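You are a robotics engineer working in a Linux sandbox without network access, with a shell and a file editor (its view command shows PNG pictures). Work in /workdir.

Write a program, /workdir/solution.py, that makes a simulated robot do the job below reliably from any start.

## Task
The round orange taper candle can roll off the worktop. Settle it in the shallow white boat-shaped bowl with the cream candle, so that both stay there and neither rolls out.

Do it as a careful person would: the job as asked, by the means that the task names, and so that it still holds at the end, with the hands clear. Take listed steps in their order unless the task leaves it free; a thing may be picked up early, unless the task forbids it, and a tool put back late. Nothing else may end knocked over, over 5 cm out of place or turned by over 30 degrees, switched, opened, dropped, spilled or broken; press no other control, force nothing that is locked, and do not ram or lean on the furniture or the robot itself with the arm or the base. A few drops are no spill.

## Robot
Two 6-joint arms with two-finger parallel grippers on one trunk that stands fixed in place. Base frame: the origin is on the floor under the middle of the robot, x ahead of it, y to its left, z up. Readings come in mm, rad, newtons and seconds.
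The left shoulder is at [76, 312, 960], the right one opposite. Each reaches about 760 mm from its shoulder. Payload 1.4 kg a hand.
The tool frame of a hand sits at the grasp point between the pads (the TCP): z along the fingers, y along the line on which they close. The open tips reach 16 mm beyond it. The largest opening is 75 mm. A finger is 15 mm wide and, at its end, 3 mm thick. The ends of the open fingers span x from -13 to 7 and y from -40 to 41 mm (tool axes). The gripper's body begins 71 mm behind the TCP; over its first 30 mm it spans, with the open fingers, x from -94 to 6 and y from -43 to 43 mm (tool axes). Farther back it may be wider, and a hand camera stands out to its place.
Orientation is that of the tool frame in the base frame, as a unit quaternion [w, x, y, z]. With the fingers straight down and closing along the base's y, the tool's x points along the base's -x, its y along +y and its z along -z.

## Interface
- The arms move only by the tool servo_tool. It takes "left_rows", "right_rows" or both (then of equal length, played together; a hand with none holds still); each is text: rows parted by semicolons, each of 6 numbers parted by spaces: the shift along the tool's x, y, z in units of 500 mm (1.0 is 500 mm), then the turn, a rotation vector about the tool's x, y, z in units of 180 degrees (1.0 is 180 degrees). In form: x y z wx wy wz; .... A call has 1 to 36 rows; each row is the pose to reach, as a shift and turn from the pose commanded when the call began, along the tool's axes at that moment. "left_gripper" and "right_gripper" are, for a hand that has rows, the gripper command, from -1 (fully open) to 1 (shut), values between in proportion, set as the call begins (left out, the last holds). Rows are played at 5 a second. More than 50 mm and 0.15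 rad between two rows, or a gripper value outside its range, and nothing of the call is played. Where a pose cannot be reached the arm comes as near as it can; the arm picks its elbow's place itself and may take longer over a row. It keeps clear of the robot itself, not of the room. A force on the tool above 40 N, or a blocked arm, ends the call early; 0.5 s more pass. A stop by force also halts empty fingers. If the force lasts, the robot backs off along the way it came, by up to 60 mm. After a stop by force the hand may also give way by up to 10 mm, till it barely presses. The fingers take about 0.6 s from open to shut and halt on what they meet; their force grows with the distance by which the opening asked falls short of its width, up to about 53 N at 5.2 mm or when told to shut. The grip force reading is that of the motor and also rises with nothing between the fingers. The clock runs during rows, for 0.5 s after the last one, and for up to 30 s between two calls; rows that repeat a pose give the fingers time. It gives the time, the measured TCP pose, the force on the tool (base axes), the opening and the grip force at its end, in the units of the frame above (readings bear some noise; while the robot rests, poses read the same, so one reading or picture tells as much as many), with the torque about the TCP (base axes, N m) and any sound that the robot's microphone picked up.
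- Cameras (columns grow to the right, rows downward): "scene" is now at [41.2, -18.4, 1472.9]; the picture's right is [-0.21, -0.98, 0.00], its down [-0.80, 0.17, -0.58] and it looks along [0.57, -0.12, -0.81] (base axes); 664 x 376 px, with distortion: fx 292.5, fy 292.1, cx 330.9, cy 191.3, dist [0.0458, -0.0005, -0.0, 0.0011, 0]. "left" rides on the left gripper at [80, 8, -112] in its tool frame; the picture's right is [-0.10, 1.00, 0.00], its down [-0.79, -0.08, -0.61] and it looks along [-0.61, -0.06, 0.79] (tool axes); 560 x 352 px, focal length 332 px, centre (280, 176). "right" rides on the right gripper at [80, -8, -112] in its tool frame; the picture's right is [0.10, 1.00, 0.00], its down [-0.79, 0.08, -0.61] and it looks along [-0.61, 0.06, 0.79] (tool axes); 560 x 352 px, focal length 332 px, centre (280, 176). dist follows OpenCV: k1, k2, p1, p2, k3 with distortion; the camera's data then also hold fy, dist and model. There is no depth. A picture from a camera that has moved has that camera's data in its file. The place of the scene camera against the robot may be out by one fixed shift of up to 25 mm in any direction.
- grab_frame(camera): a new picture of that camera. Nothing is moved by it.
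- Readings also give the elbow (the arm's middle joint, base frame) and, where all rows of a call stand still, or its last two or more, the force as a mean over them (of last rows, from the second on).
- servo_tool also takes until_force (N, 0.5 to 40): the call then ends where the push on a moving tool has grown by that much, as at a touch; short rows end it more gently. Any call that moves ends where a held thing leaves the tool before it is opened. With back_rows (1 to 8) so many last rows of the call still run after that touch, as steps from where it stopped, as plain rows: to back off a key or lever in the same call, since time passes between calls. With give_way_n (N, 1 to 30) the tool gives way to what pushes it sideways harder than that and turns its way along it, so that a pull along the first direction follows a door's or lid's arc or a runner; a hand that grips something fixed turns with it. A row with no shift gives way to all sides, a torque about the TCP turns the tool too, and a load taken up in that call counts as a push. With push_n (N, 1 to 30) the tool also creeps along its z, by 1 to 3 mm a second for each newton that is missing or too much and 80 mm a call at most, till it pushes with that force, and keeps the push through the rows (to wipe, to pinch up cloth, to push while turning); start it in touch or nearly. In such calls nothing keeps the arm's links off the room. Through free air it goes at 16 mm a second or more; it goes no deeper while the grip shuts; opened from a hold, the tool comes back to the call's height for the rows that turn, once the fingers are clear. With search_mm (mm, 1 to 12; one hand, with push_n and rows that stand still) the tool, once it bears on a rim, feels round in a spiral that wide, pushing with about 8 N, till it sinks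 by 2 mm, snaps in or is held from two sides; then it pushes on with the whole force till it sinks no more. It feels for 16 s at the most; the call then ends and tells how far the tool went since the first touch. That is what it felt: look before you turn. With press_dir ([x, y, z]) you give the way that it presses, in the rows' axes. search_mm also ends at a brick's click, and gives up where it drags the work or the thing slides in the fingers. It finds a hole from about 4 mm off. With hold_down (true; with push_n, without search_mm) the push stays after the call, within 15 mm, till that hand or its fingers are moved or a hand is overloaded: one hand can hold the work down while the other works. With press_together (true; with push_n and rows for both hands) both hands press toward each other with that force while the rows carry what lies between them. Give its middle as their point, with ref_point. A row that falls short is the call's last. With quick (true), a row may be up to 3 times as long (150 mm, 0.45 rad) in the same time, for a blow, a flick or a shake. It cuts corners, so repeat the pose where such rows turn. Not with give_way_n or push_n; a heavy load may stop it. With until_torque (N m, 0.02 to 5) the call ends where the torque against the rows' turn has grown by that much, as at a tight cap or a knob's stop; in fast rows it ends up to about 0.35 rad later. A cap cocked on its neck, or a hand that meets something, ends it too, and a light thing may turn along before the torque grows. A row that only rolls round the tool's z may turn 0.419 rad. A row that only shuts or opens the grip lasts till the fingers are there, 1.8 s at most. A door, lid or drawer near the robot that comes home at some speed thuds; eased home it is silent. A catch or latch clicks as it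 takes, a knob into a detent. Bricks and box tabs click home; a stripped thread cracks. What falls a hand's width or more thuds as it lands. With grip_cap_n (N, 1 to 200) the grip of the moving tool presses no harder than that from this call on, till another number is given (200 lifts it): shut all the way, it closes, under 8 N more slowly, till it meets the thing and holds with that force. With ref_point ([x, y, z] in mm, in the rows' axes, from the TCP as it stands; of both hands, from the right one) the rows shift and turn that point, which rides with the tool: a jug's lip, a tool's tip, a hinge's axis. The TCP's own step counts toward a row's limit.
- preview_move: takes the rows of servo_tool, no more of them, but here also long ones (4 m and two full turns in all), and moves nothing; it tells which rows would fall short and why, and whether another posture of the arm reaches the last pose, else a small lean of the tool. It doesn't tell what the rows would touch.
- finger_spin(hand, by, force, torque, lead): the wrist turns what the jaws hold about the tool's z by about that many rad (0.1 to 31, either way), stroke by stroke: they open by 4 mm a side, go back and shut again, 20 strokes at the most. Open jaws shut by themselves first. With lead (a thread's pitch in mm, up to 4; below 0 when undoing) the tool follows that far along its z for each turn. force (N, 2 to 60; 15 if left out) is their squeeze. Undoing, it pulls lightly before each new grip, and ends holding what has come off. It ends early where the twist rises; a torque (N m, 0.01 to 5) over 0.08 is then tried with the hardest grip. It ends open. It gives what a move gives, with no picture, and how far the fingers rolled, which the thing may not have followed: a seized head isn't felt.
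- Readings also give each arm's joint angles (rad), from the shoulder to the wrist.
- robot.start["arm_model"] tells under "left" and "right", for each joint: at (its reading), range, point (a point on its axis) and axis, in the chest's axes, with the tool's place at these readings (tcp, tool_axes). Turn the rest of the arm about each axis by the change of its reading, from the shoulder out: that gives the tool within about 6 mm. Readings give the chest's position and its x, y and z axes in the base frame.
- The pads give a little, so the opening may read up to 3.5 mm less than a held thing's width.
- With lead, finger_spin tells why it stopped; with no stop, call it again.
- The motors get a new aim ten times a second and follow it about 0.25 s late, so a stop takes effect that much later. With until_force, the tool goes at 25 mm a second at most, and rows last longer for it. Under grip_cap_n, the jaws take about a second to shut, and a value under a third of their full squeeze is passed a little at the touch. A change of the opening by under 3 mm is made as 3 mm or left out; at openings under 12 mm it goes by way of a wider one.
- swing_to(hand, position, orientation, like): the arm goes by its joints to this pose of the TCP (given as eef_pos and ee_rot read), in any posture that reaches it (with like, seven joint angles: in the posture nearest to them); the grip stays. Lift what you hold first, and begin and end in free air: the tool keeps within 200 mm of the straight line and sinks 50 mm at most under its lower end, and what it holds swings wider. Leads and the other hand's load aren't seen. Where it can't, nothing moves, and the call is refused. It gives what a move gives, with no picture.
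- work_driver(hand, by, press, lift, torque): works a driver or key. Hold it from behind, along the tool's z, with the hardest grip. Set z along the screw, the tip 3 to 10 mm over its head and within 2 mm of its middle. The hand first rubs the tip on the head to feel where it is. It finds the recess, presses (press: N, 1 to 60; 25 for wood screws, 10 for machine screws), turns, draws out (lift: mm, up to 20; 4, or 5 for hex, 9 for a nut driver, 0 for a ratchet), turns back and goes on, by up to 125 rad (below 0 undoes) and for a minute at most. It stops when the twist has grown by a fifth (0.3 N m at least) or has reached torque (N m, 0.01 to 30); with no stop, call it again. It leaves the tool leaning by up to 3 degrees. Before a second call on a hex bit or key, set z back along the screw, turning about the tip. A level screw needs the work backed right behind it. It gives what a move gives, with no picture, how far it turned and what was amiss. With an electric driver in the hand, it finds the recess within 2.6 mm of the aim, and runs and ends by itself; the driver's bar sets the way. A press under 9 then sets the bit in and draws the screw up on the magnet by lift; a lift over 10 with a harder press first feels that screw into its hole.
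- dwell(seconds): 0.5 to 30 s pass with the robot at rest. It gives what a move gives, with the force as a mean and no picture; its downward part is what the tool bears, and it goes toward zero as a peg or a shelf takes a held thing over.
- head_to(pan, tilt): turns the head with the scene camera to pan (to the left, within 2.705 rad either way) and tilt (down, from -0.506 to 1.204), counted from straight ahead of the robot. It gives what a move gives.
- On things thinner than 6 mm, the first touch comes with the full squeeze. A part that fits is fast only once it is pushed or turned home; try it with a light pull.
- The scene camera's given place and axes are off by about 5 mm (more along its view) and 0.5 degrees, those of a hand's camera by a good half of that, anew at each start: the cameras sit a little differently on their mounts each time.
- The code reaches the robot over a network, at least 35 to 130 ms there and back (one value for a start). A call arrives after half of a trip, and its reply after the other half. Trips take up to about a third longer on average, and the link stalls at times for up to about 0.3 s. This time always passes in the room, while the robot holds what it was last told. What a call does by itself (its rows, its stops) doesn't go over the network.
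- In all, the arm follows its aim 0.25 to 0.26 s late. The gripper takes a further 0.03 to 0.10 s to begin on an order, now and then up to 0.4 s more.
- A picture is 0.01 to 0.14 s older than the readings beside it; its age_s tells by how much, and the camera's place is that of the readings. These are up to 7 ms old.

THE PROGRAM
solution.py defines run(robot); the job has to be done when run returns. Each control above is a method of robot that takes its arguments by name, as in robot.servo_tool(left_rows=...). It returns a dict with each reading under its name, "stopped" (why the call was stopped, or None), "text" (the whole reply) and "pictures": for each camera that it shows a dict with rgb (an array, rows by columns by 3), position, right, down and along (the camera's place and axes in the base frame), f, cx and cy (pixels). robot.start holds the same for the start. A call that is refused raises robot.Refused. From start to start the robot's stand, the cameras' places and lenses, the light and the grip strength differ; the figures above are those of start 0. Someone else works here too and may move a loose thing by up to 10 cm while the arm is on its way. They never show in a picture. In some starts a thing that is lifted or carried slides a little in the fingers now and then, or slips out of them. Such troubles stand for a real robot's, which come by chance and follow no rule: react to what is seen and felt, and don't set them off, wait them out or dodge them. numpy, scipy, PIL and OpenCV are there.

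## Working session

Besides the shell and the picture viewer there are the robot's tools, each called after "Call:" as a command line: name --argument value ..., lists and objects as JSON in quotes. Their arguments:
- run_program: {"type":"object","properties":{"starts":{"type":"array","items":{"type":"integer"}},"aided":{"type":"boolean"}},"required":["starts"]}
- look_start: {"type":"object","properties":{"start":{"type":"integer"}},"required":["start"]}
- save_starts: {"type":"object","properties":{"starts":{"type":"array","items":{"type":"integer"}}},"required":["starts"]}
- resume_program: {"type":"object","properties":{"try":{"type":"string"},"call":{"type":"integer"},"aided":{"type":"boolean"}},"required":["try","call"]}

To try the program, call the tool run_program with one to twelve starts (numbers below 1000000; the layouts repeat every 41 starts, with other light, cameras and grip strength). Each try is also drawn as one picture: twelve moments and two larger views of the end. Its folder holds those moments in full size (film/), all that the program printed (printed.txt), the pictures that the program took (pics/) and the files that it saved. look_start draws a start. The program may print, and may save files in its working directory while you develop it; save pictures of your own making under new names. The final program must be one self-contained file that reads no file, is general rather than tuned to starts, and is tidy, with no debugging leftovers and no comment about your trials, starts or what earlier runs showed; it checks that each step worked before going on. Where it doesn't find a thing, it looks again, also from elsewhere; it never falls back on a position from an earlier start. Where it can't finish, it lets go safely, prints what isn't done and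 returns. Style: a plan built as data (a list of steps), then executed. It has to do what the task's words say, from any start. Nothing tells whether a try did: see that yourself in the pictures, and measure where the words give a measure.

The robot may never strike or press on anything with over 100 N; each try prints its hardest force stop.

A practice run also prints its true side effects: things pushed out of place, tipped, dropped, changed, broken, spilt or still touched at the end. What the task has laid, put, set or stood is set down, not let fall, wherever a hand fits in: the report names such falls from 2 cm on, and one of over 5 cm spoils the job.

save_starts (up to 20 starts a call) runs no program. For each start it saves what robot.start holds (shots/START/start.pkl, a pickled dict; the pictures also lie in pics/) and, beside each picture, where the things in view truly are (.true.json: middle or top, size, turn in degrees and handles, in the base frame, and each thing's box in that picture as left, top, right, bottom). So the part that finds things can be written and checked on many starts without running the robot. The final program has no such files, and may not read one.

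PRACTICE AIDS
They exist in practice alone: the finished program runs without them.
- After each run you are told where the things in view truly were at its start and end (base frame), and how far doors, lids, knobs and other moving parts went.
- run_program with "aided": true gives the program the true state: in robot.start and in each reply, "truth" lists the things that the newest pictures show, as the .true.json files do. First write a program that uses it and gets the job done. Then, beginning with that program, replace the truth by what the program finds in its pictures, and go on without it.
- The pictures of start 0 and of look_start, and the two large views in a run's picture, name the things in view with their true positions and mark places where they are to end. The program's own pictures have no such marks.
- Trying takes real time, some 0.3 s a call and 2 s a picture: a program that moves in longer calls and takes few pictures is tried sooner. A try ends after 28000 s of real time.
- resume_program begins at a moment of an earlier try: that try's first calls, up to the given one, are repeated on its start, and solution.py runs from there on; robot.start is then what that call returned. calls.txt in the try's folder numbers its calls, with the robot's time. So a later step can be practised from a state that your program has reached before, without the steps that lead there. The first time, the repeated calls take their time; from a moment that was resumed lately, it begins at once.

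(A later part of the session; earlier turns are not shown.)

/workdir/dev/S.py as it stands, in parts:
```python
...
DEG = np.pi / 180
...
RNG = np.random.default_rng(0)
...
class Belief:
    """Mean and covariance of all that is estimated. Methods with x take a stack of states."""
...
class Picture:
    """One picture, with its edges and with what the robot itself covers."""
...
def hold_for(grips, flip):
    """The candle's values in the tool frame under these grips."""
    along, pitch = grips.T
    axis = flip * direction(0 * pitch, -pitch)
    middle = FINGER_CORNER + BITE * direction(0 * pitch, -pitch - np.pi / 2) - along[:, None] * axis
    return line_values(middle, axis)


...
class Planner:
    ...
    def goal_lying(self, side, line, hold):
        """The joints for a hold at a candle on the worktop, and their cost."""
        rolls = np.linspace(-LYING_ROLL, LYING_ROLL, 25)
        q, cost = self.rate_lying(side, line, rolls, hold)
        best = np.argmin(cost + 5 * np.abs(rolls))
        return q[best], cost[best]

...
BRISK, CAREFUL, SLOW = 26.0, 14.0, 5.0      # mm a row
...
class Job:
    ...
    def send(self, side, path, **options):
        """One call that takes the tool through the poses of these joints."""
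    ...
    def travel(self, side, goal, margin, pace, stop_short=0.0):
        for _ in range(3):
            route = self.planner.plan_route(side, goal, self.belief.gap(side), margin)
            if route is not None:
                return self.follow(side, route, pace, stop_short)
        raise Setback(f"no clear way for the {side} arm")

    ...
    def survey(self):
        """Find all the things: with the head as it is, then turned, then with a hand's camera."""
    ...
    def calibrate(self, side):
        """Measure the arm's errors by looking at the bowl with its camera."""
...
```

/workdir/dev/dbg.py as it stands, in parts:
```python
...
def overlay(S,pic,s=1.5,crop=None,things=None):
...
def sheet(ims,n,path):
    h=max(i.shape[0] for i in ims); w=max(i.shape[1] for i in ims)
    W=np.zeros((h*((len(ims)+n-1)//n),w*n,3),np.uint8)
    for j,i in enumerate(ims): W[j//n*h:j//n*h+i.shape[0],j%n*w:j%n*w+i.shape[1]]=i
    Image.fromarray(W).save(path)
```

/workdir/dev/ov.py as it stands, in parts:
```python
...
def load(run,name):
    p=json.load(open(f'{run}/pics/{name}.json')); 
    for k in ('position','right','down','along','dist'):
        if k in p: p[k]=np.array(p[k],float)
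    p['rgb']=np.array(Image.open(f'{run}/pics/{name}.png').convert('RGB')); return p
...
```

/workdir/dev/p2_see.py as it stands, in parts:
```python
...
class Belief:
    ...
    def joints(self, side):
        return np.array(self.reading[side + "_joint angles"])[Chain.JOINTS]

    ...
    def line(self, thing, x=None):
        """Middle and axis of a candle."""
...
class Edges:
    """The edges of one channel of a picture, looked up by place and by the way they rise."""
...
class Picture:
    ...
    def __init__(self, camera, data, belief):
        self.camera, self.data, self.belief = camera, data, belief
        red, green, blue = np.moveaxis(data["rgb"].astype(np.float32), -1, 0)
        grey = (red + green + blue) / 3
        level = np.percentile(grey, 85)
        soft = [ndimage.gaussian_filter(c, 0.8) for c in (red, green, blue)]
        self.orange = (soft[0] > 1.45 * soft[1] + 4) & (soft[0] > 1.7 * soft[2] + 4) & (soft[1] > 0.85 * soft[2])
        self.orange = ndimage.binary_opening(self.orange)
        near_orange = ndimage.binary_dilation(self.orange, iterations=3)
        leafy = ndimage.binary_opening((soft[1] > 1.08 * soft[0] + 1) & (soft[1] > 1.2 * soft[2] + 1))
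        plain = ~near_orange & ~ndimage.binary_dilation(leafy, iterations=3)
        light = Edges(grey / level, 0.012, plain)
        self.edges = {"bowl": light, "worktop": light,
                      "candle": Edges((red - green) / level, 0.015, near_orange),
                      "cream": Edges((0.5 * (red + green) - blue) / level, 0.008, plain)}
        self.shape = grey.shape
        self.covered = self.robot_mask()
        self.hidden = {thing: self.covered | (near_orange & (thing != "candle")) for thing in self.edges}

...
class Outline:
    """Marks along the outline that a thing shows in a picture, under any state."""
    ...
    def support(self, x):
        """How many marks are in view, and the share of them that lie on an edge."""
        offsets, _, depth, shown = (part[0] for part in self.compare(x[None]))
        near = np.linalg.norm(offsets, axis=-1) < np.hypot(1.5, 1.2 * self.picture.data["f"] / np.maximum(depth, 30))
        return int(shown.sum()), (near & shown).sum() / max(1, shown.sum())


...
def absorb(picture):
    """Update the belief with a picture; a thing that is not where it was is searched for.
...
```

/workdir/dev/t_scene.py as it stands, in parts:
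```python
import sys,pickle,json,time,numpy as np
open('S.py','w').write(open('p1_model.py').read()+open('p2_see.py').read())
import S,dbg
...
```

```bash
cd /workdir; cut -c1-290 runs/006_start1/printed.txt | sed 's/np.float64//g; s/array//g; s/\[635, -208, 967\]-128\/0//'
```

```text
survey
   #0 scene t=0 bo:80/0.95 ca:64/1.00 cr:64/1.00 wo:35/0.97 h [929.8] bowl [ 629.9 -195.7   51.7] cand [ 468.2   57.7  938.4 -179.5   -1.4] inbowl [ 98.7 284.    8.6 128.8  -1.4]   TRUE [475, 49, 929]-90/92  [584, -230, 986]-85/66
calibrate right
    plan_route [ 9. 23. 32. 36. 41. 47. 46. 45. 49. 60. 73. 74. 73. 74. 75. 79.] (1.2s)
    send (17, 'err', ([ 2.9, -0.5, -4.8]), 'F', [-0.1, -2.2, -5.4], 'gap', 75.1) (0.0s)
   #1 scene t=11 bo:59/0.93 ca:64/1.00 cr:64/0.98 wo:43/1.00 h [928.9] bowl [ 629.6 -195.6   51.6] cand [ 468.5   58.1  937.5 -179.5   -1.4] inbowl [ 98.8 283.9   8.6 128.9  -1.4]   TRUE [475, 49, 929]-90/92  [584, -230, 986]-85/66
   #2 right t=11 bo:57/0.98 ca:33/0.97 cr:64/0.84 wo:14/1.00 h [926.8] bowl [ 636.7 -203.9   51.5] cand [ 477.6   51.   935.5 -179.4   -1.4] inbowl [100.4 283.2   8.7 129.1  -1.4]   TRUE [475, 49, 929]-90/92  [584, -230, 986]-85/66
    plan_bowl (('right', True), ([ 32.8,   0. , -11.4,   0. , -35.4]), ([   9.9,  -27. ,   47. , -174.5,   -5.3,   28.1]), (-0.2), 'J', ([ 0.1,  0. , -0.1,  0.8, -2. , -1.9])) (9.1s)
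reach right [ 32.8   0.  -11.4   0.  -35.4]
    set_fingers (('right', 42.0), 41.9, 0.0) (0.0s)
    goal_lying (([ 41.3,  51. ,  43.3,  53. , 111.7,  38.4]), (0.0)) (0.0s)
    plan_route [76. 75. 78. 79. 79. 79. 79. 79. 79. 79. 79. 79. 79. 74. 52. 39.] (1.2s)
    send (18, 'err', ([-1.6, -3.8,  5. ]), 'F', [-8.7, -9.5, -4.8], 'gap', 41.9) (0.0s)
   #3 scene t=29 bo:57/0.96 ca!:0/0.00 cr:64/1.00 wo:32/0.84 h [926.3] bowl [ 636.8 -203.9   51.5] cand [ 477.7   51.2  935.  -179.4   -1.4] inbowl [100.6 283.4   8.7 129.1  -1.4]   TRUE [475, 49, 929]-90/92  [584, -230, 986]-85/66
   #4 right t=29 bo:19/0.84 ca:37/1.00 cr!:0/0.00 wo!:0/0.00 h [923.9] bowl [ 635.4 -205.1   51.6] cand [ 470.9   49.5  932.5 -179.7   -1.4] inbowl [ 97.5 287.    8.6 128.6  -1.4]   TRUE [475, 49, 929]-90/92  [584, -230, 986]-85/66
    goal_lying (([ 42.4,  50.9,  44. ,  54.1, 113.9,  38.9]), (0.0)) (0.0s)
    send (11, 'err', ([1.3, 2.4, 1.2]), 'F', [-0.8, -0.4, 0.3], 'gap', 41.9) (0.0s)
    send (3, 'err', ([ 0.4,  0. , -8. ]), 'F', [4.5, 4.4, 1.4], 'gap', 41.9) (0.0s)
    send (4, 'err', ([-0.6,  0.2, -3.9]), 'F', [1.4, 0.4, -1.2], 'gap', 41.9) (0.0s)
   #5 scene t=37 bo:80/0.93 ca!:0/0.00 cr:64/1.00 wo:30/0.97 h [924.] bowl [ 635.1 -205.2   51.6] cand [ 470.9   49.4  932.6 -179.8   -1.4] inbowl [ 97.7 286.8   8.6 128.6  -1.4]   TRUE [475, 49, 929]-90/92  [584, -230, 986]-85/66
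   #6 right t=37 bo!:12/0.25 ca:43/0.81 cr!:0/0.00 wo!:0/0.00 h [924.3] bowl [ 635.2 -205.1   51.6] cand [ 471.1   48.7  933.  -179.8   -1.4] inbowl [ 97.  286.2   8.7 128.6  -1.4]   TRUE [475, 49, 929]-90/92  [584, -230, 986]-85/66
    goal_lying (([ 42.4,  50.5,  44.5,  53.9, 113.8,  38.9]), (0.0)) (0.0s)
    send (7, 'err', ([ 0.4,  0.4, 13.5]), 'F', [0.6, 1.8, 1.6], 'gap', 41.9) (0.0s)
    send (5, 'err', ([-0.2, -0.9, -2.7]), 'F', [-5.5, -4.6, -1.7], 'gap', 41.9) (0.0s)
    send (3, 'err', ([ 1. ,  0.2, -2.5]), 'F', [2.1, 2.3, 0.9], 'gap', 41.9) (0.0s)
   #7 scene t=46 bo:80/0.95 ca!:3/0.67 cr:64/1.00 wo:31/0.97 h [924.4] bowl [ 635.  -205.1   51.6] cand [ 471.1   48.7  933.1 -179.8   -1.4] inbowl [ 97.  286.2   8.7 128.6  -1.4]   TRUE [475, 49, 929]-90/92  [584, -230, 986]-85/66
   #8 right t=46 bo!:10/0.40 ca!:44/0.36 cr!:0/0.00 wo!:0/0.00 h [924.4] bowl [ 635.  -205.1   51.6] cand [ 471.1   48.7  933.1 -179.8   -1.4] inbowl [ 97.  286.2   8.7 128.6  -1.4]   TRUE [475, 49, 929]-90/92  [584, -230, 986]-85/66
    set_fingers (('right', None), 41.9, 0.1) (0.0s)
   #9 scene t=53 bo:80/0.95 ca!:3/0.67 cr:64/1.00 wo:31/0.97 h [924.5] bowl [ 634.9 -205.2   51.5] cand [ 471.2   48.7  933.2 -179.8   -1.4] inbowl [ 96.9 286.2   8.7 128.7  -1.4]   TRUE [475, 49, 929]-90/92  [584, -230, 986]-85/66
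   #10 right t=53 bo!:10/0.40 ca!:44/0.41 cr!:0/0.00 wo!:0/0.00 h [924.5] bowl [ 634.9 -205.2   51.5] cand [ 471.2   48.7  933.2 -179.8   -1.4] inbowl [ 96.9 286.2   8.7 128.7  -1.4]   TRUE [475, 49, 929]-90/92  [584, -230, 986]-85/66
    set_fingers (('right', None), 41.9, 0.0) (0.0s)
Setback: the candle is not to be seen
    set_fingers (('right', 32.0), 32.0, 0.1) (0.0s)
withdraw right
    send (15, 'err', ([  0.1,   0.1, -10.6]), 'F', [1.2, 0.5, -2.2], 'gap', 32.0) (0.0s)
stand_by right
    plan_route [29. 40. 56. 74. 79. 79. 79. 77. 78. 79. 79. 79. 79. 79. 79. 72.] (1.3s)
    send (14, 'err', ([-1.2, -4. ,  4.5]), 'F', [0.8, 0.1, -0.2], 'gap', 32.0) (0.0s)
survey
   #11 scene t=69 bo:59/0.90 ca:64/1.00 cr:64/0.98 wo:38/1.00 h [924.5] bowl [ 634.6 -205.2   51.5] cand [ 473.7   49.3  933.3 -179.6   -1.4] inbowl [ 98.8 284.4   8.8 128.9  -1.4]   TRUE [475, 49, 929]-90/92  [584, -230, 986]-85/66
   #12 right t=69 bo:47/0.96 ca!:0/0.00 cr:64/0.98 wo!:13/0.92 h [924.3] bowl [ 633.7 -205.    51.5] cand [ 472.7   49.6  933.1 -179.6   -1.4] inbowl [ 99.  284.5   8.8 129.   -1.4]   TRUE [475, 49, 929]-90/92  [584, -230, 986]-85/66
    plan_bowl (('right', True), ([ 31.8,   0. ,  -9.2,   0. , -33.5]), ([ 11.5, -27.1,  47.2, 186.2,  -6. ,  28.1]), (-0.3), 'J', ([-0. , -0.3, -0. ,  1.2, -1.4, -2.2])) (10.0s)
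reach right [ 31.8   0.   -9.2   0.  -33.5]
    set_fingers (('right', 42.0), 41.9, 0.1) (0.0s)
    goal_lying (([ 41.6,  50.7,  43.7,  54.8, 110.9,  39.3]), (0.0)) (0.0s)
    plan_route [69. 79. 79. 79. 79. 79. 79. 77. 76. 79. 79. 79. 79. 62. 49. 40.] (1.5s)
    send (14, 'err', ([-4. ,  2.6,  7.8]), 'F', [-4.4, -3.8, -1.8], 'gap', 41.9) (0.0s)
   #13 scene t=87 bo:57/0.96 ca!:2/1.00 cr:64/0.98 wo:31/0.94 h [924.4] bowl [ 633.8 -205.1   51.4] cand [ 472.7   49.7  933.1 -179.6   -1.4] inbowl [ 98.7 284.8   8.8 129.   -1.4]   TRUE [475, 49, 929]-90/92  [584, -230, 986]-85/66
   #14 right t=87 bo:15/1.00 ca:39/1.00 cr!:0/0.00 wo!:0/0.00 h [924.1] bowl [ 633.8 -205.    51.6] cand [ 470.1   49.7  932.8 -179.5   -1.4] inbowl [ 97.8 286.6   8.7 128.9  -1.4]   TRUE [475, 49, 929]-90/92  [584, -230, 986]-85/66
    goal_lying (([ 42.1,  50.7,  43.6,  55.5, 111.8,  39.5]), (0.0)) (0.0s)
    send (11, 'err', ([0. , 1.5, 5.1]), 'F', [-0.9, -1.0, 1.2], 'gap', 41.9) (0.0s)
    send (4, 'err', ([ 0.4, -1.3, -7.2]), 'F', [-2.6, -2.5, -0.3], 'gap', 41.9) (0.0s)
    send (4, 'err', ([0.7, 0.6, 1.1]), 'F', [-5.5, -3.5, -2.5], 'gap', 41.9) (0.0s)
   #15 scene t=96 bo:69/0.97 ca!:3/1.00 cr:64/1.00 wo:31/0.97 h [924.1] bowl [ 633.9 -205.1   51.5] cand [ 470.1   49.7  932.9 -179.5   -1.4] inbowl [ 97.5 286.7   8.7 128.9  -1.4]   TRUE [475, 49, 929]-90/92  [584, -230, 986]-85/66
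   #16 right t=96 bo!:10/1.00 ca:42/0.95 cr!:0/0.00 wo!:0/0.00 h [924.1] bowl [ 633.8 -205.1   51.5] cand [ 470.4   48.9  932.9 -179.8   -1.4] inbowl [ 97.  286.    8.8 128.7  -1.4]   TRUE [475, 49, 929]-90/92  [584, -230, 986]-85/66
    goal_lying (([ 42.1,  50.6,  43.8,  55.4, 111.9,  39.7]), (0.0)) (0.0s)
    send (8, 'err', ([-0.8, -0.9,  2.2]), 'F', [-0.3, 1.3, 1.3], 'gap', 41.9) (0.0s)
    send (3, 'err', ([ 1.4, -0.6, -0.2]), 'F', [-5.8, -4.8, -1.5], 'gap', 41.9) (0.0s)
    send (3, 'err', ([ 0.5,  1.6, -2. ]), 'F', [2.3, 3.5, 2.2], 'gap', 41.9) (0.0s)
   #17 scene t=104 bo:80/0.95 ca!:4/1.00 cr:64/1.00 wo:32/0.97 h [924.2] bowl [ 633.8 -205.1   51.5] cand [ 470.5   48.9  933.  -179.8   -1.4] inbowl [ 97.  285.9   8.8 128.7  -1.4]   TRUE [475, 49, 929]-90/92  [584, -230, 986]-85/66
   #18 right t=104 bo!:10/0.40 ca!:44/0.43 cr!:0/0.00 wo!:0/0.00 h [924.2] bowl [ 633.8 -205.1   51.5] cand [ 470.5   48.9  933.  -179.8   -1.4] inbowl [ 97.  285.9   8.8 128.7  -1.4]   TRUE [475, 49, 929]-90/92  [584, -230, 986]-85/66
    set_fingers (('right', None), 41.9, 0.0) (0.0s)
   #19 scene t=110 bo:80/0.95 ca!:4/1.00 cr:64/1.00 wo:32/0.97 h [924.2] bowl [ 633.8 -205.    51.4] cand [ 470.5   48.9  933.  -179.8   -1.4] inbowl [ 96.8 285.9   8.8 128.8  -1.4]   TRUE [475, 49, 929]-90/92  [584, -230, 986]-85/66
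   #20 right t=110 bo!:8/0.38 ca!:44/0.48 cr!:0/0.00 wo!:0/0.00 h [924.2] bowl [ 633.8 -205.    51.4] cand [ 470.5   48.9  933.  -179.8   -1.4] inbowl [ 96.8 285.9   8.8 128.8  -1.4]   TRUE [475, 49, 929]-90/92  [584, -230, 986]-85/66
    set_fingers (('right', None), 41.9, 0.1) (0.0s)
Setback: the candle is not to be seen
    set_fingers (('right', 32.0), 32.0, 0.1) (0.0s)
withdraw right
    send (15, 'err', ([ 1.6, -1.4, -6.5]), 'F', [-2.6, -2.6, -2.9], 'gap', 32.0) (0.0s)
stand_by right
    plan_route [34. 41. 52. 66. 79. 79. 79. 79. 79. 79. 79. 79. 79. 79. 79. 79.] (1.4s)
    send (16, 'err', ([-0.9,  4.3, -4.4]), 'F', [3.4, 4.0, 2.4], 'gap', 32.0) (0.0s)
survey
   #21 scene t=127 bo!:0/0.00 ca:64/1.00 cr!:0/0.00 wo:26/1.00 h [924.3] bowl [ 633.8 -205.    51.4] cand [ 472.4   49.4  933.1 -179.6   -1.4] inbowl [ 98.4 284.8   8.8 129.   -1.4]   TRUE [475, 49, 929]-90/92 
   #22 right t=127 bo:39/0.97 ca!:0/0.00 cr:51/0.98 wo!:6/1.00 h [925.] bowl [ 634.2 -204.8   51.5] cand [ 472.5   49.9  933.8 -179.5   -1.4] inbowl [ 98.8 285.1   8.8 129.   -1.4]   TRUE [475, 49, 929]-90/92  [584, -230, 986]-85/66
    plan_bowl (('right', True), ([ 31.8,   0. , -10. ,   0. , -34.6]), ([  11. ,  -27. ,   46.8, -174.5,   -6. ,   28.3]), (-0.3), 'J', ([ 0. , -0.2,  0. ,  1.2, -2. , -2.4])) (10.5s)
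reach right [ 31.8   0.  -10.    0.  -34.6]
    set_fingers (('right', 42.0), 41.9, 0.1) (0.0s)
    goal_lying (([ 42. ,  51.1,  42.9,  55. , 112.9,  39.2]), (0.0)) (0.0s)
    plan_route [79. 79. 79. 79. 79. 79. 79. 79. 79. 79. 79. 70. 57. 46. 40. 39.] (1.3s)
    send (16, 'err', ([ 2.1, -7.1,  9.7]), 'F', [-5.1, -5.5, -2.7], 'gap', 41.9) (0.0s)
   #23 scene t=148 bo:58/0.97 ca!:0/0.00 cr:64/0.98 wo:31/0.94 h [925.1] bowl [ 634.1 -204.7   51.4] cand [ 472.5   50.   933.9 -179.5   -1.4] inbowl [ 98.4 285.1   8.8 129.1  -1.4]   TRUE [475, 49, 929]-90/92  [584, -230, 986]-85/66
   #24 right t=148 bo:17/1.00 ca:36/1.00 cr!:0/0.00 wo!:0/0.00 h [925.2] bowl [ 634.  -204.6   51.5] cand [ 468.9   50.8  933.9 -179.2   -1.4] inbowl [ 97.4 288.1   8.8 129.2  -1.4]   TRUE [475, 49, 929]-90/92  [584, -230, 986]-85/66
    goal_lying (([ 42.6,  50.7,  43.6,  55.1, 113.4,  39.3]), (0.0)) (0.0s)
    send (11, 'err', ([-1.7,  3. ,  1.7]), 'F', [-0.6, 0.9, 2.1], 'gap', 41.9) (0.0s)
    send (3, 'err', ([-0.7,  2. ,  0.3]), 'F', [-3.7, -2.8, -0.7], 'gap', 41.9) (0.0s)
   #25 scene t=155 bo:80/0.93 ca!:1/0.00 cr:64/1.00 wo:30/0.97 h [925.3] bowl [ 633.8 -204.4   51.5] cand [ 468.9   50.9  934.  -179.2   -1.4] inbowl [ 97.  288.1   8.8 129.3  -1.4]   TRUE [475, 49, 929]-90/92  [584, -230, 986]-85/66
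   #26 right t=155 bo!:12/0.92 ca:42/1.00 cr!:0/0.00 wo!:0/0.00 h [925.3] bowl [ 633.7 -204.5   51.5] cand [ 468.6   49.4  934.  -179.5   -1.4] inbowl [ 95.6 287.4   8.7 129.1  -1.4]   TRUE [475, 49, 929]-90/92  [584, -230, 986]-85/66
    goal_lying (([ 42.5,  50.2,  44.4,  54.8, 113.4,  39.4]), (0.0)) (0.0s)
    send (8, 'err', ([-0.4, -0.5,  1.1]), 'F', [-3.7, -2.0, 0.6], 'gap', 41.9) (0.0s)
   #27 scene t=160 bo:80/0.95 ca!:3/0.00 cr:64/0.98 wo:31/0.97 h [925.4] bowl [ 633.7 -204.5   51.4] cand [ 468.6   49.4  934.1 -179.5   -1.4] inbowl [ 95.4 287.4   8.7 129.1  -1.4]   TRUE [475, 49, 929]-90/92  [584, -230, 986]-85/66
   #28 right t=160 bo!:8/0.38 ca!:43/0.56 cr!:0/0.00 wo!:0/0.00 h [925.4] bowl [ 633.7 -204.5   51.4] cand [ 468.6   49.4  934.1 -179.5   -1.4] inbowl [ 95.4 287.4   8.7 129.1  -1.4]   TRUE [475, 49, 929]-90/92  [584, -230, 986]-85/66
    set_fingers (('right', None), 41.9, 0.1) (0.0s)
   #29 scene t=166 bo:80/0.94 ca!:3/0.00 cr:64/1.00 wo:31/0.97 h [925.4] bowl [ 633.6 -204.5   51.4] cand [ 468.6   49.4  934.2 -179.5   -1.4] inbowl [ 95.3 287.4   8.7 129.2  -1.4]   TRUE [475, 49, 929]-90/92  [584, -230, 986]-85/66
   #30 right t=166 bo!:8/0.38 ca:43/0.63 cr!:0/0.00 wo!:0/0.00 h [925.4] bowl [ 633.6 -204.5   51.4] cand [ 467.9   49.5  934.  -179.5   -1.4] inbowl [ 95.  288.    8.6 129.1  -1.4]   TRUE [475, 49, 929]-90/92  [584, -230, 986]-85/66
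grip right
    set_fingers (('right', 0), 17.8, 51.2) (0.0s)
lift right
    send (8, 'err', ([ 1.5, -1.9, -3. ]), 'F', [-4.3, -5.2, -3.1], 'gap', 17.8) (0.0s)
   #31 scene t=175 bo:76/0.96 ca!:3/0.00 cr:64/1.00 wo:34/0.97 h [925.5] bowl [ 633.6 -204.4   51.3] cand [ 464.    49.4  955.7 -179.3   -0.9] inbowl [ 92.3 290.9  30.2 129.3  -0.9] hold [ 31.8   0.  -10.9   0.  -34.3]  TRUE [473, 47, 951]-90/90  [584, -230, 986]-85/6
   #32 right t=175 bo!:11/1.00 ca:25/0.80 cr!:0/0.00 wo!:0/0.00 h [925.5] bowl [ 633.5 -204.5   51.3] cand [ 464.3   49.4  955.6 -179.9   -0.1] inbowl [ 92.5 290.7  30.1 128.8  -0.1] hold [ 31.6  -0.  -10.6   0.7 -35.1]  TRUE [473, 47, 951]-90/90  [584, -230, 986]-85/
lower_into_bowl right [  11.   -27.    46.8 -174.5   -6.    28.3]
    goal_in_bowl (([ 10.9,  45.4,  53.6,  31.6,  80.6, -47. ]), ([  11.3,  -26.4,   47.1, -174.5,   -6. ,   28.9]), (-0.7)) (0.6s)
    plan_route [20. 32. 44. 56. 67. 52. 32. 27. 24. 20. 51. 38. 29. 27. 18.  2.] (1.5s)
    send (27, 'err', ([-4.6,  0.1, -5.2]), 'F', [-0.9, 0.8, -0.4], 'gap', 17.8) (0.0s)
   #33 scene t=186 bo:39/0.92 ca!:6/1.00 cr:64/1.00 wo:27/1.00 h [925.5] bowl [ 633.5 -204.3   51.4] cand [ 613.2 -212.4 1068.2 -130.1   -7.5] inbowl [-18.9  10.8 142.7 178.5  -7.5] hold [ 31.6  -0.  -10.6   0.7 -35.1]  TRUE [618, -211, 1067]-49/97  [584, -230, 986]-8
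   #34 right t=186 bo:27/0.93 ca:26/0.92 cr!:0/0.00 wo!:0/0.00 h [925.7] bowl [ 633.4 -204.3   51.5] cand [ 617.6 -209.5 1066.5 -130.1   -7.6] inbowl [-13.8   9.1 140.9 178.4  -7.6] hold [ 28.2   0.   -6.9   0.7 -34.7]  TRUE [618, -211, 1067]-49/97  [584, -230, 986]-8
    goal_in_bowl (([ 11.2,  44.5,  53.7,  33.2,  81.6, -47.5]), ([  12. ,  -23.7,   49.9, -174.7,   -4.9,   29. ]), (-0.3)) (0.7s)
    plan_route [34. 31. 30. 30. 30. 30. 29. 26. 23. 21. 17. 15. 12.  9.  6.  2.] (1.7s)
    send (7, 'err', ([2.4, 1.7, 1.5]), 'F', [-7.1, -1.4, -2.9], 'gap', 17.8) (0.0s)
   #35 scene t=193 bo:35/0.97 ca!:4/1.00 cr:42/1.00 wo:26/1.00 h [925.7] bowl [ 633.3 -204.2   51.5] cand [ 652.  -211.  1009.6 -125.8   -6.2] inbowl [   6.3  -18.8   83.9 -177.3   -6.2] hold [ 28.2   0.   -6.9   0.7 -34.7]  TRUE [653, -214, 1010]-43/96  [584, -230, 9
   #36 right t=193 bo:21/0.95 ca:27/0.89 cr!:12/0.83 wo!:0/0.00 h [925.7] bowl [ 633.2 -204.2   51.5] cand [ 656.8 -206.2 1009.3 -125.9   -6.1] inbowl [  13.2  -19.7   83.6 -177.4   -6.1] hold [ 23.6  -0.3  -1.6   0.7 -34.7]  TRUE [653, -214, 1010]-43/96  [584, -230, 
    goal_in_bowl (([ 11.2,  47.9,  44. ,  44.4,  81. , -48.9]), ([  11.5,  -17.5,   53.9, -173.5,   -1.1,   26. ]), (0.3)) (0.6s)
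    plan_route [13. 13. 13. 13. 13. 13. 13. 13. 12. 12. 11. 10.  8.  6.  4.  2.] (1.5s)
    send (12, 'err', ([ 0.5, -4.4,  2.7]), 'F', [-7.1, -0.6, -2.6], 'gap', 17.8) (0.0s)
    send (4, 'err', ([ 0.1, -0.2, -0.1]), 'F', [-6.1, -1.3, -2.0], 'gap', 17.8) (0.0s)
   #37 scene t=202 bo:36/0.94 ca!:12/0.17 cr:17/1.00 wo:25/1.00 h [925.7] bowl [ 633.1 -204.1   51.5] cand [ 654.3 -206.4  979.6 -121.8   -1.2] inbowl [  11.4  -18.    53.8 -173.3   -1.2] hold [ 23.6  -0.3  -1.6   0.7 -34.7]  TRUE [651, -217, 980]-33/91  [584, -230, 9
   #38 right t=202 bo:19/0.95 ca:32/0.81 cr:17/0.94 wo!:0/0.00 h [925.9] bowl [ 633.2 -203.9   51.4] cand [ 631.  -245.1  977.7 -124.2   11.3] inbowl [ -33.6  -24.    51.8 -175.6   11.3] hold [ 60.5   0.2 -25.2  -4.3 -46.9]  TRUE [651, -217, 980]-33/91  [584, -230, 98
release right
    set_fingers (('right', 32.0), 31.9, 0.2) (0.0s)
withdraw right
    send (15, 'err', ([ 6.5,  2.5, -8.2]), 'F', [6.9, 1.1, 2.3], 'gap', 31.9) (0.0s)
stand_by right
    plan_route [33. 49. 59. 58. 57. 56. 54. 52. 49. 46. 43. 41. 43. 50. 59. 71.] (1.3s)
    send (15, 'err', ([-2.1,  3.2,  3.8]), 'F', [1.4, -0.7, 1.3], 'gap', 31.9) (0.0s)
survey
   #39 scene t=216 bo:52/0.94 ca:51/1.00 cr:34/1.00 wo:35/1.00 h [926.] bowl [ 631.2 -208.6   51.2] cand [ 644.3 -221.7  978.7 -125.6    4.9] inbowl [  -2.   -18.5   52.7 -176.8    4.9]   TRUE [654, -222, 972]-31/89  [584, -230, 986]-84/66
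   #40 right t=216 bo:50/0.98 ca:58/1.00 cr:49/0.88 wo:16/1.00 h [925.8] bowl [ 631.3 -207.9   51.4] cand [ 645.4 -223.2  977.2 -123.     3.2] inbowl [  -3.2  -20.5   51.4 -174.4    3.2]   TRUE [654, -222, 972]-31/89  [584, -230, 986]-84/66
stays_at_rest
   #41 scene t=221 bo:52/1.00 ca:50/1.00 cr:35/1.00 wo:36/1.00 h [925.9] bowl [ 631.3 -207.9   51.3] cand [ 646.1 -222.5  976.8 -123.1    3. ] inbowl [  -2.1  -20.7   50.9 -174.4    3. ]   TRUE [654, -222, 972]-31/89  [584, -230, 986]-84/66
   #42 right t=221 bo:50/0.98 ca:58/1.00 cr:49/0.82 wo:16/1.00 h [926.] bowl [ 631.2 -207.8   51.2] cand [ 646.2 -222.8  976.6 -122.9    3. ] inbowl [  -2.2  -21.1   50.7 -174.1    3. ]   TRUE [654, -222, 972]-31/89  [584, -230, 986]-84/66
Done: both candles lie at rest in the bowl.
```

View /workdir/runs/006_start1/film.png

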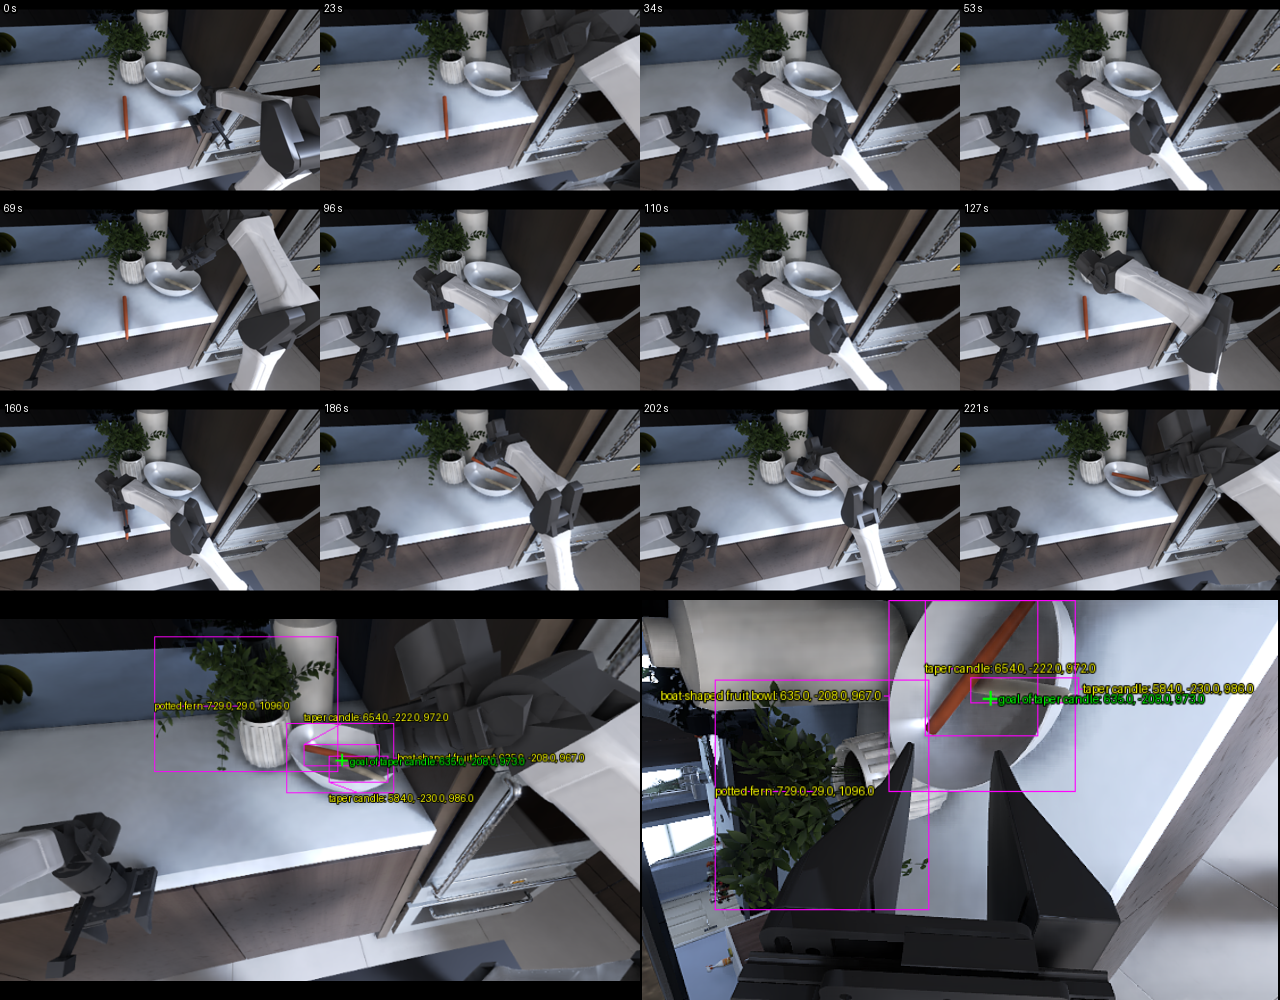

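```bash
cd /workdir/dev; cat > show.py <<'E'
import sys,pickle,glob,numpy as np
import S,dbg
run=glob.glob('../runs/%03d_*'%int(sys.argv[1]))[0]
st,log=pickle.load(open(run+'/log.pkl','rb'))[:2]
ims=[]
for j in eval(sys.argv[2]):
    e=log[j]; b=S.Belief(st); b.reading=e['reading']; b.mean,b.cov,b.known,b.holder=e['post']
    pic=S.Picture(e['camera'],e['data'],b); ims.append(dbg.overlay(S,pic,float(sys.argv[3]) if len(sys.argv)>3 else 1.1))
dbg.sheet(ims,int(sys.argv[4]) if len(sys.argv)>4 else 3,'../pics/z.png')
E
python show.py 6 "[4,6,8,32,36,38]" 1.6 2
```

```text
(no output)
```

View /workdir/pics/z.png

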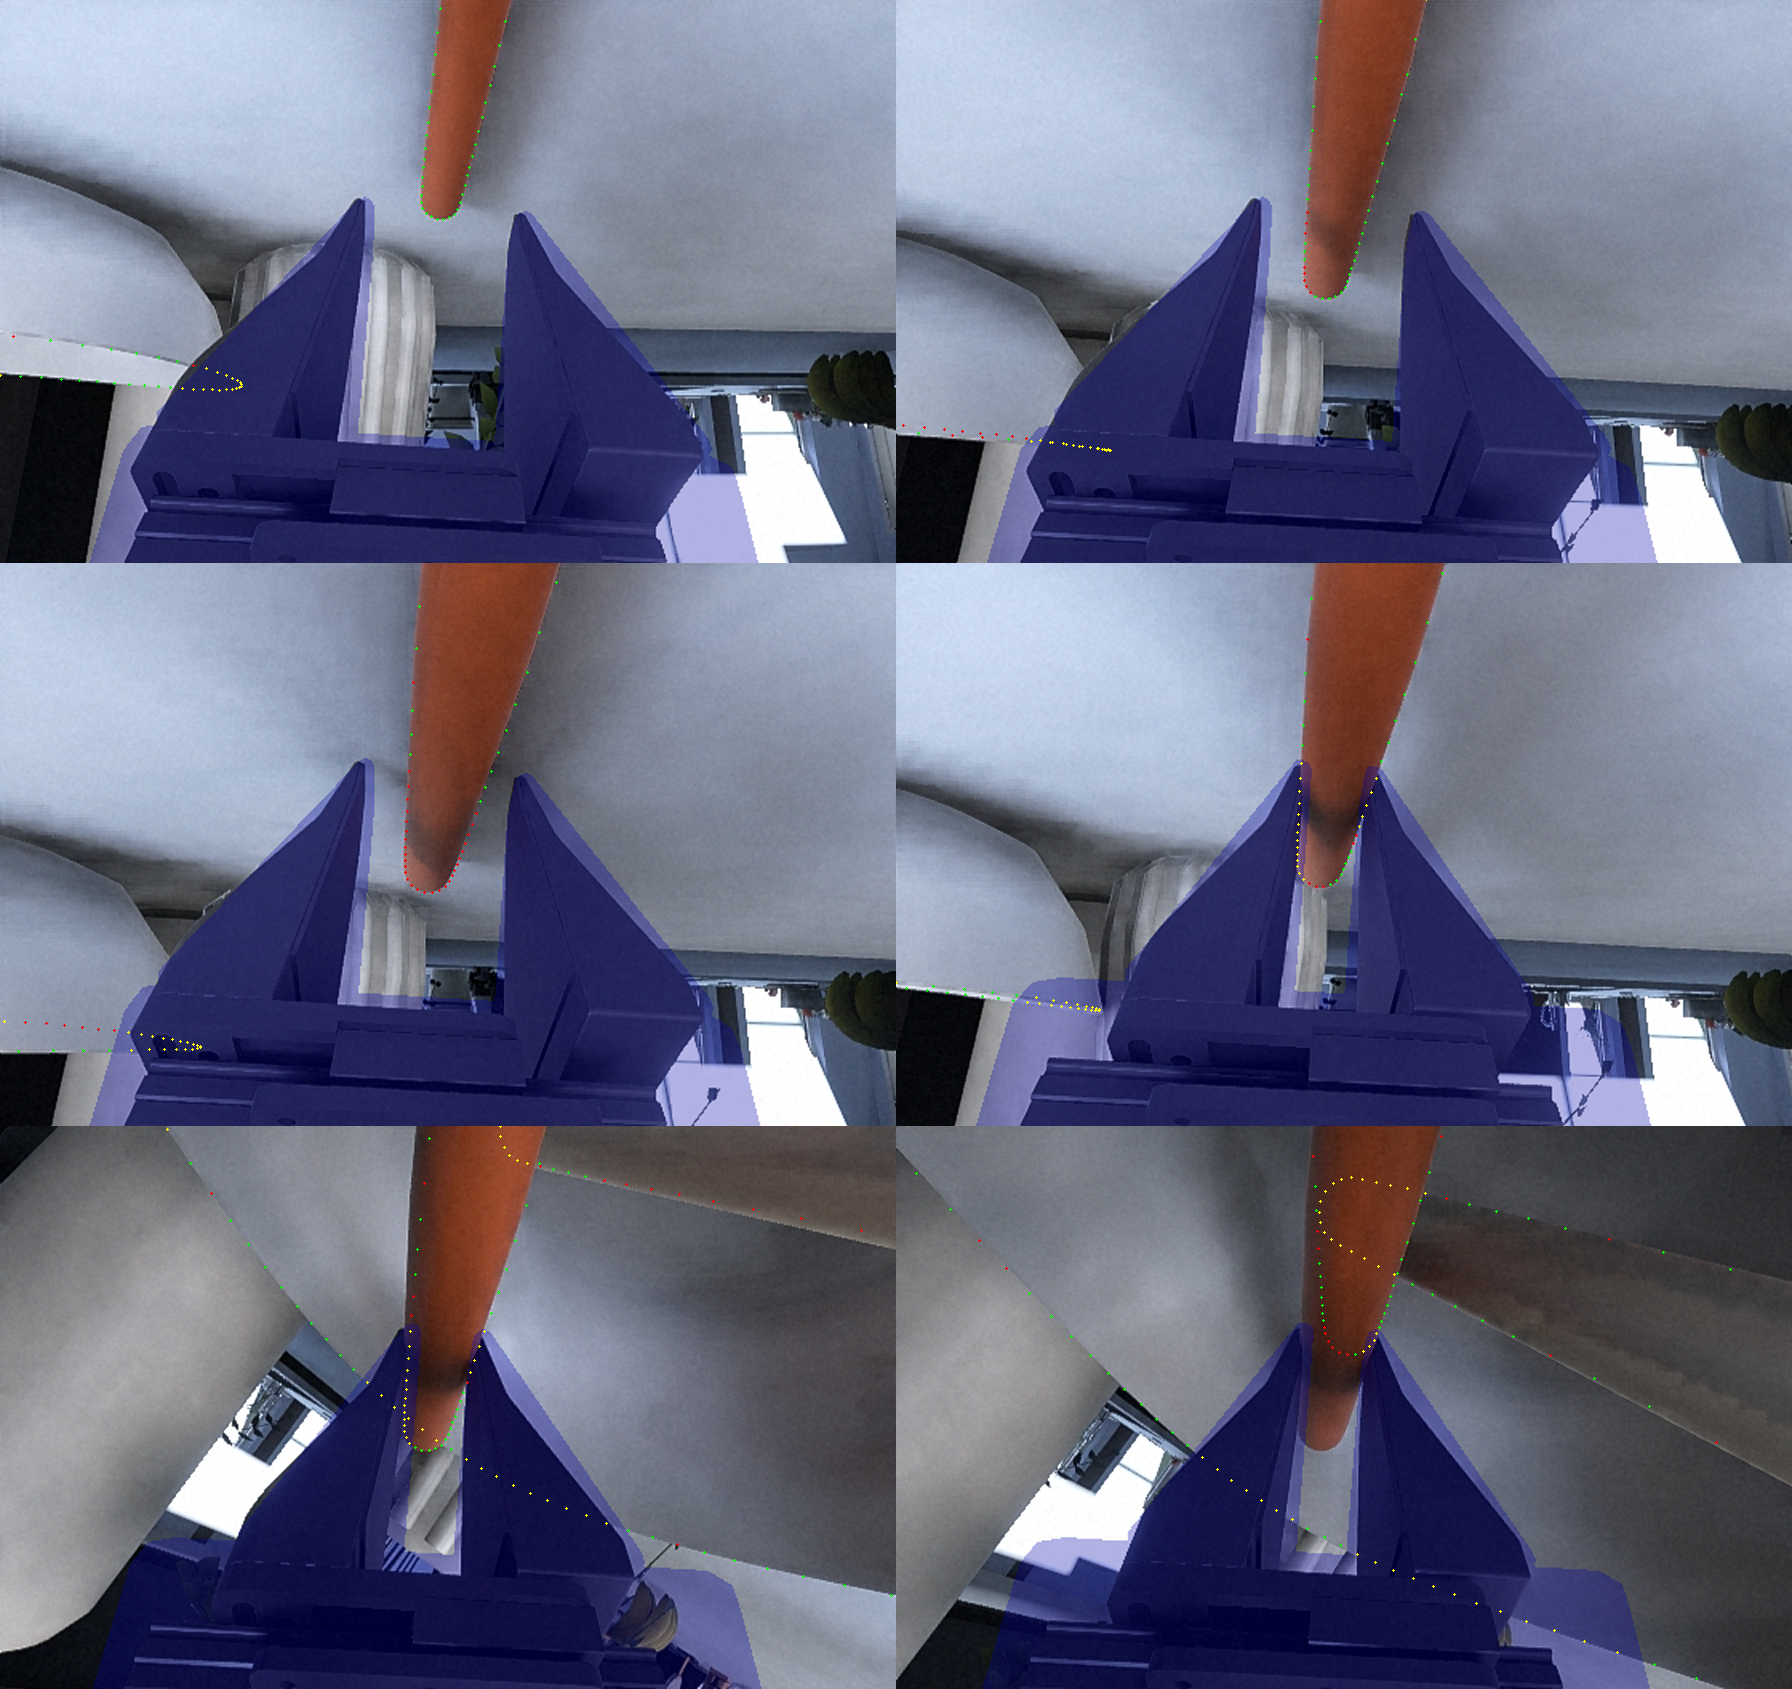

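```bash
cd /workdir/dev; python - <<'E'
s=open('p2_see.py').read()
s=s.replace('''        near_orange = ndimage.binary_dilation(self.orange, iterations=3)
''','''        near_orange = ndimage.binary_dilation(self.orange, iterations=3)
        redness = (red - green) / (red + green + 0.15 * level)
        fringe = (ndimage.binary_dilation(ndimage.gaussian_filter(redness, 0.8) > 0.11, iterations=2)
                  & ~ndimage.binary_erosion(self.orange, iterations=3, border_value=1))
''')
s=s.replace('Edges((red - green) / level, 0.015, near_orange)','Edges(redness, 0.018, fringe)')
open('p2_see.py','w').write(s)
E
cat > replay.py <<'E'
import sys,pickle,glob,numpy as np
open('S.py','w').write(''.join(open(f).read() for f in ('p1_model.py','p2_see.py','p3_plan.py','p4_job.py')))
import S,dbg
np.set_printoptions(precision=1,suppress=True,linewidth=220)
d=lambda v,k:np.r_[v[:k],np.degrees(v[k:])]
run=glob.glob('../runs/%03d_*'%int(sys.argv[1]))[0]
st,log=pickle.load(open(run+'/log.pkl','rb'))[:2]
ims=[]
for j in eval(sys.argv[2]):
    e=log[j]; b=S.Belief(st); b.reading=e['reading']; b.mean,b.cov,b.known,b.holder=e['pre']
    pic=S.Picture(e['camera'],e['data'],b); pre=d(b['candle'],3); seen=S.absorb(pic)
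    print(j,e['camera'],' '.join('%s%s:%d/%.2f' % (t[:2], '' if t in seen else '!', *S.Outline(pic, t, b.mean).support(b.mean)) for t in S.THINGS if t in b.known),pre,'->',d(b['candle'],3),b['height'],d(b['bowl'],2))
    ims.append(dbg.overlay(S,pic,float(sys.argv[3]) if len(sys.argv)>3 else 1.1))
dbg.sheet(ims[:12],int(sys.argv[4]) if len(sys.argv)>4 else 3,'../pics/z.png')
E
python replay.py 6 "[4,6,8,32,36,38,0,2,18,28,34,39,40]"
cat p1_model.py p2_see.py p3_plan.py p4_job.py > ../solution.py; cat >> ../solution.py <<'E'

def run(robot):
    import pickle
    job = Job(robot); job.survey(); job.calibrate("right"); b = job.belief; L = []
    hold = hold_for(np.array([[-40, 35 * DEG]]), 1)[0]
    m, a = b.line("candle"); goal = job.planner.goal_lying("right", (m + [-10, -30, 70], a), hold)[0]
    job.travel("right", goal, 40, BRISK)
    def step(dq, n=1):
        q = b.joints("right"); job.send("right", np.array([q + dq * k / n for k in range(1, n + 1)] + [q + dq] * 2))
        L.append((q, dq, {k: v for k, v in b.reading.items() if k != 'pictures'}))
    sg = np.array([1, -1, 1, 1, 1, 1])
    for s, n in ((1, 8), (-1, 14), (1, 12)):
        for _ in range(n): step(s * sg * 0.35 * DEG)
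    for _ in range(3): step(0 * sg)
    for _ in range(20): step(RNG.normal(size=6) * 1.2 * DEG, 3)
    pickle.dump((robot.start, L), open("fric.pkl", "wb"))
E
```

```text
4 right bo:19/0.84 ca:37/1.00 cr!:0/0.00 wo!:0/0.00 [477.7  51.2   8.7 180.6  -1.4] -> [471.2  49.7   8.6 180.3  -1.4] [923.8] [ 635.3 -205.1   51.6]
6 right bo!:12/0.17 ca:43/1.00 cr!:0/0.00 wo!:0/0.00 [470.9  49.4   8.6 180.2  -1.4] -> [471.8  48.8   8.7 180.2  -1.4] [924.2] [ 635.1 -205.1   51.6]
8 right bo!:10/0.40 ca:44/0.95 cr!:0/0.00 wo!:0/0.00 [471.1  48.7   8.7 180.2  -1.4] -> [470.8  48.5   8.6 180.   -1.4] [924.3] [ 634.9 -205.2   51.6]
32 right bo!:11/1.00 ca:25/1.00 cr!:0/0.00 wo!:0/0.00 [ 31.8   0.  -10.9   0.  -34.3] -> [ 31.2  -0.  -10.2   0.8 -34.9] [925.5] [ 633.5 -204.5   51.3]
36 right bo:21/0.95 ca:26/0.96 cr!:12/0.83 wo!:0/0.00 [ 28.2   0.   -6.9   0.7 -34.7] -> [ 23.9  -0.5  -2.1   0.7 -34.6] [925.7] [ 633.2 -204.2   51.5]
38 right bo:19/0.95 ca:25/1.00 cr:17/0.94 wo!:0/0.00 [ 23.6  -0.3  -1.6   0.7 -34.7] -> [ 28.   -0.2  -5.2   0.6 -34.3] [926.] [ 633.2 -204.    51.4]
0 scene bo:80/0.96 ca:64/0.97 cr:64/1.00 wo:35/0.97 [0. 0. 0. 0. 0.] -> [ 467.7   57.8    8.6 -179.6   -1.4] [930.] [ 629.9 -195.7   51.7]
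2 right bo:57/0.98 ca:33/0.97 cr:64/0.84 wo:14/1.00 [468.5  58.1   8.6 180.5  -1.4] -> [477.6  50.8   8.7 180.6  -1.4] [927.] [ 636.7 -204.    51.5]
18 right bo!:10/0.40 ca:44/0.95 cr!:0/0.00 wo!:0/0.00 [470.5  48.9   8.8 180.2  -1.4] -> [470.8  48.8   8.6 180.2  -1.4] [924.2] [ 633.7 -205.1   51.5]
28 right bo!:8/0.38 ca:43/1.00 cr!:0/0.00 wo!:0/0.00 [468.6  49.4   8.7 180.5  -1.4] -> [469.3  49.6   8.6 180.6  -1.4] [925.4] [ 633.7 -204.5   51.4]
34 right bo:27/0.93 ca:25/1.00 cr!:0/0.00 wo!:0/0.00 [ 31.6  -0.  -10.6   0.7 -35.1] -> [ 29.4  -0.2  -8.6   0.6 -34.5] [925.5] [ 633.4 -204.3   51.5]
39 scene bo:52/0.94 ca:52/1.00 cr:34/1.00 wo:35/1.00 [ 630.4 -245.2   52.5 -124.1   11.4] -> [ 643.2 -221.8   53.1 -125.5    4.6] [926.] [ 631.5 -208.7   51.2]
40 right bo:50/0.98 ca:58/1.00 cr:49/0.88 wo:16/1.00 [ 644.3 -221.7   52.7 -125.6    4.9] -> [ 645.3 -223.3   51.4 -123.     3.2] [925.9] [ 631.3 -207.9   51.4]
```

Call:
run_program --starts '[1,5,2]' --aided true

```text
start 1: the program ran to its end; ended at 94 s after 62 calls; force stops 0; side effects: none; picture: runs/007_start1/film.png
truly, at the start (base frame, mm): taper candle middle [475.0, 49.0, 929.0], turned -90.0 degrees; boat-shaped fruit bowl middle [635.0, -208.0, 967.0], turned -128.0 degrees; taper candle middle [584.0, -230.0, 986.0], turned -85.0 degrees
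truly, at the end (base frame, mm): taper candle middle [475.0, 49.0, 929.0], turned -90.0 degrees; boat-shaped fruit bowl middle [635.0, -208.0, 967.0], turned -128.0 degrees; potted fern middle [729.0, 29.0, 1096.0], turned -90.0 degrees; ribbed plant pot middle [760.0, -17.0, 995.0], turned -90.0 degrees

start 5: the program ran to its end; ended at 94 s after 62 calls; force stops 0; side effects: none; picture: runs/007_start5/film.png
truly, at the start (base frame, mm): taper candle middle [475.0, 99.0, 929.0], turned -90.0 degrees; boat-shaped fruit bowl middle [635.0, -158.0, 967.0], turned -128.0 degrees; taper candle middle [584.0, -180.0, 986.0], turned -85.0 degrees; right oven door middle [405.0, -681.0, 823.0], turned to 0.0 degrees (shut 0.0, open 105.0)
truly, at the end (base frame, mm): taper candle middle [475.0, 99.0, 929.0], turned -90.0 degrees; boat-shaped fruit bowl middle [635.0, -158.0, 967.0], turned -128.0 degrees; taper candle middle [584.0, -180.0, 986.0], turned -85.0 degrees; potted fern middle [729.0, 79.0, 1096.0], turned -90.0 degrees; ribbed plant pot middle [760.0, 33.0, 995.0], turned -90.0 degrees
truly, parts that move: right oven door turns from 0 (shut) to 105 (open) degrees: 0 at the start, 0 to 0 on the way, 0 at the end

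start 2: the program ran to its end; ended at 96 s after 62 calls; force stops 0; side effects: none; picture: runs/007_start2/film.png
truly, at the start (base frame, mm): taper candle middle [525.0, 49.0, 929.0], turned -90.0 degrees; boat-shaped fruit bowl middle [685.0, -208.0, 967.0], turned -128.0 degrees; taper candle middle [634.0, -230.0, 986.0], turned -85.0 degrees
truly, at the end (base frame, mm): taper candle middle [525.0, 49.0, 929.0], turned -91.0 degrees; boat-shaped fruit bowl middle [685.0, -208.0, 967.0], turned -128.0 degrees; ribbed plant pot middle [810.0, -17.0, 995.0], turned -90.0 degrees; potted fern middle [779.0, 29.0, 1096.0], turned -90.0 degrees
```

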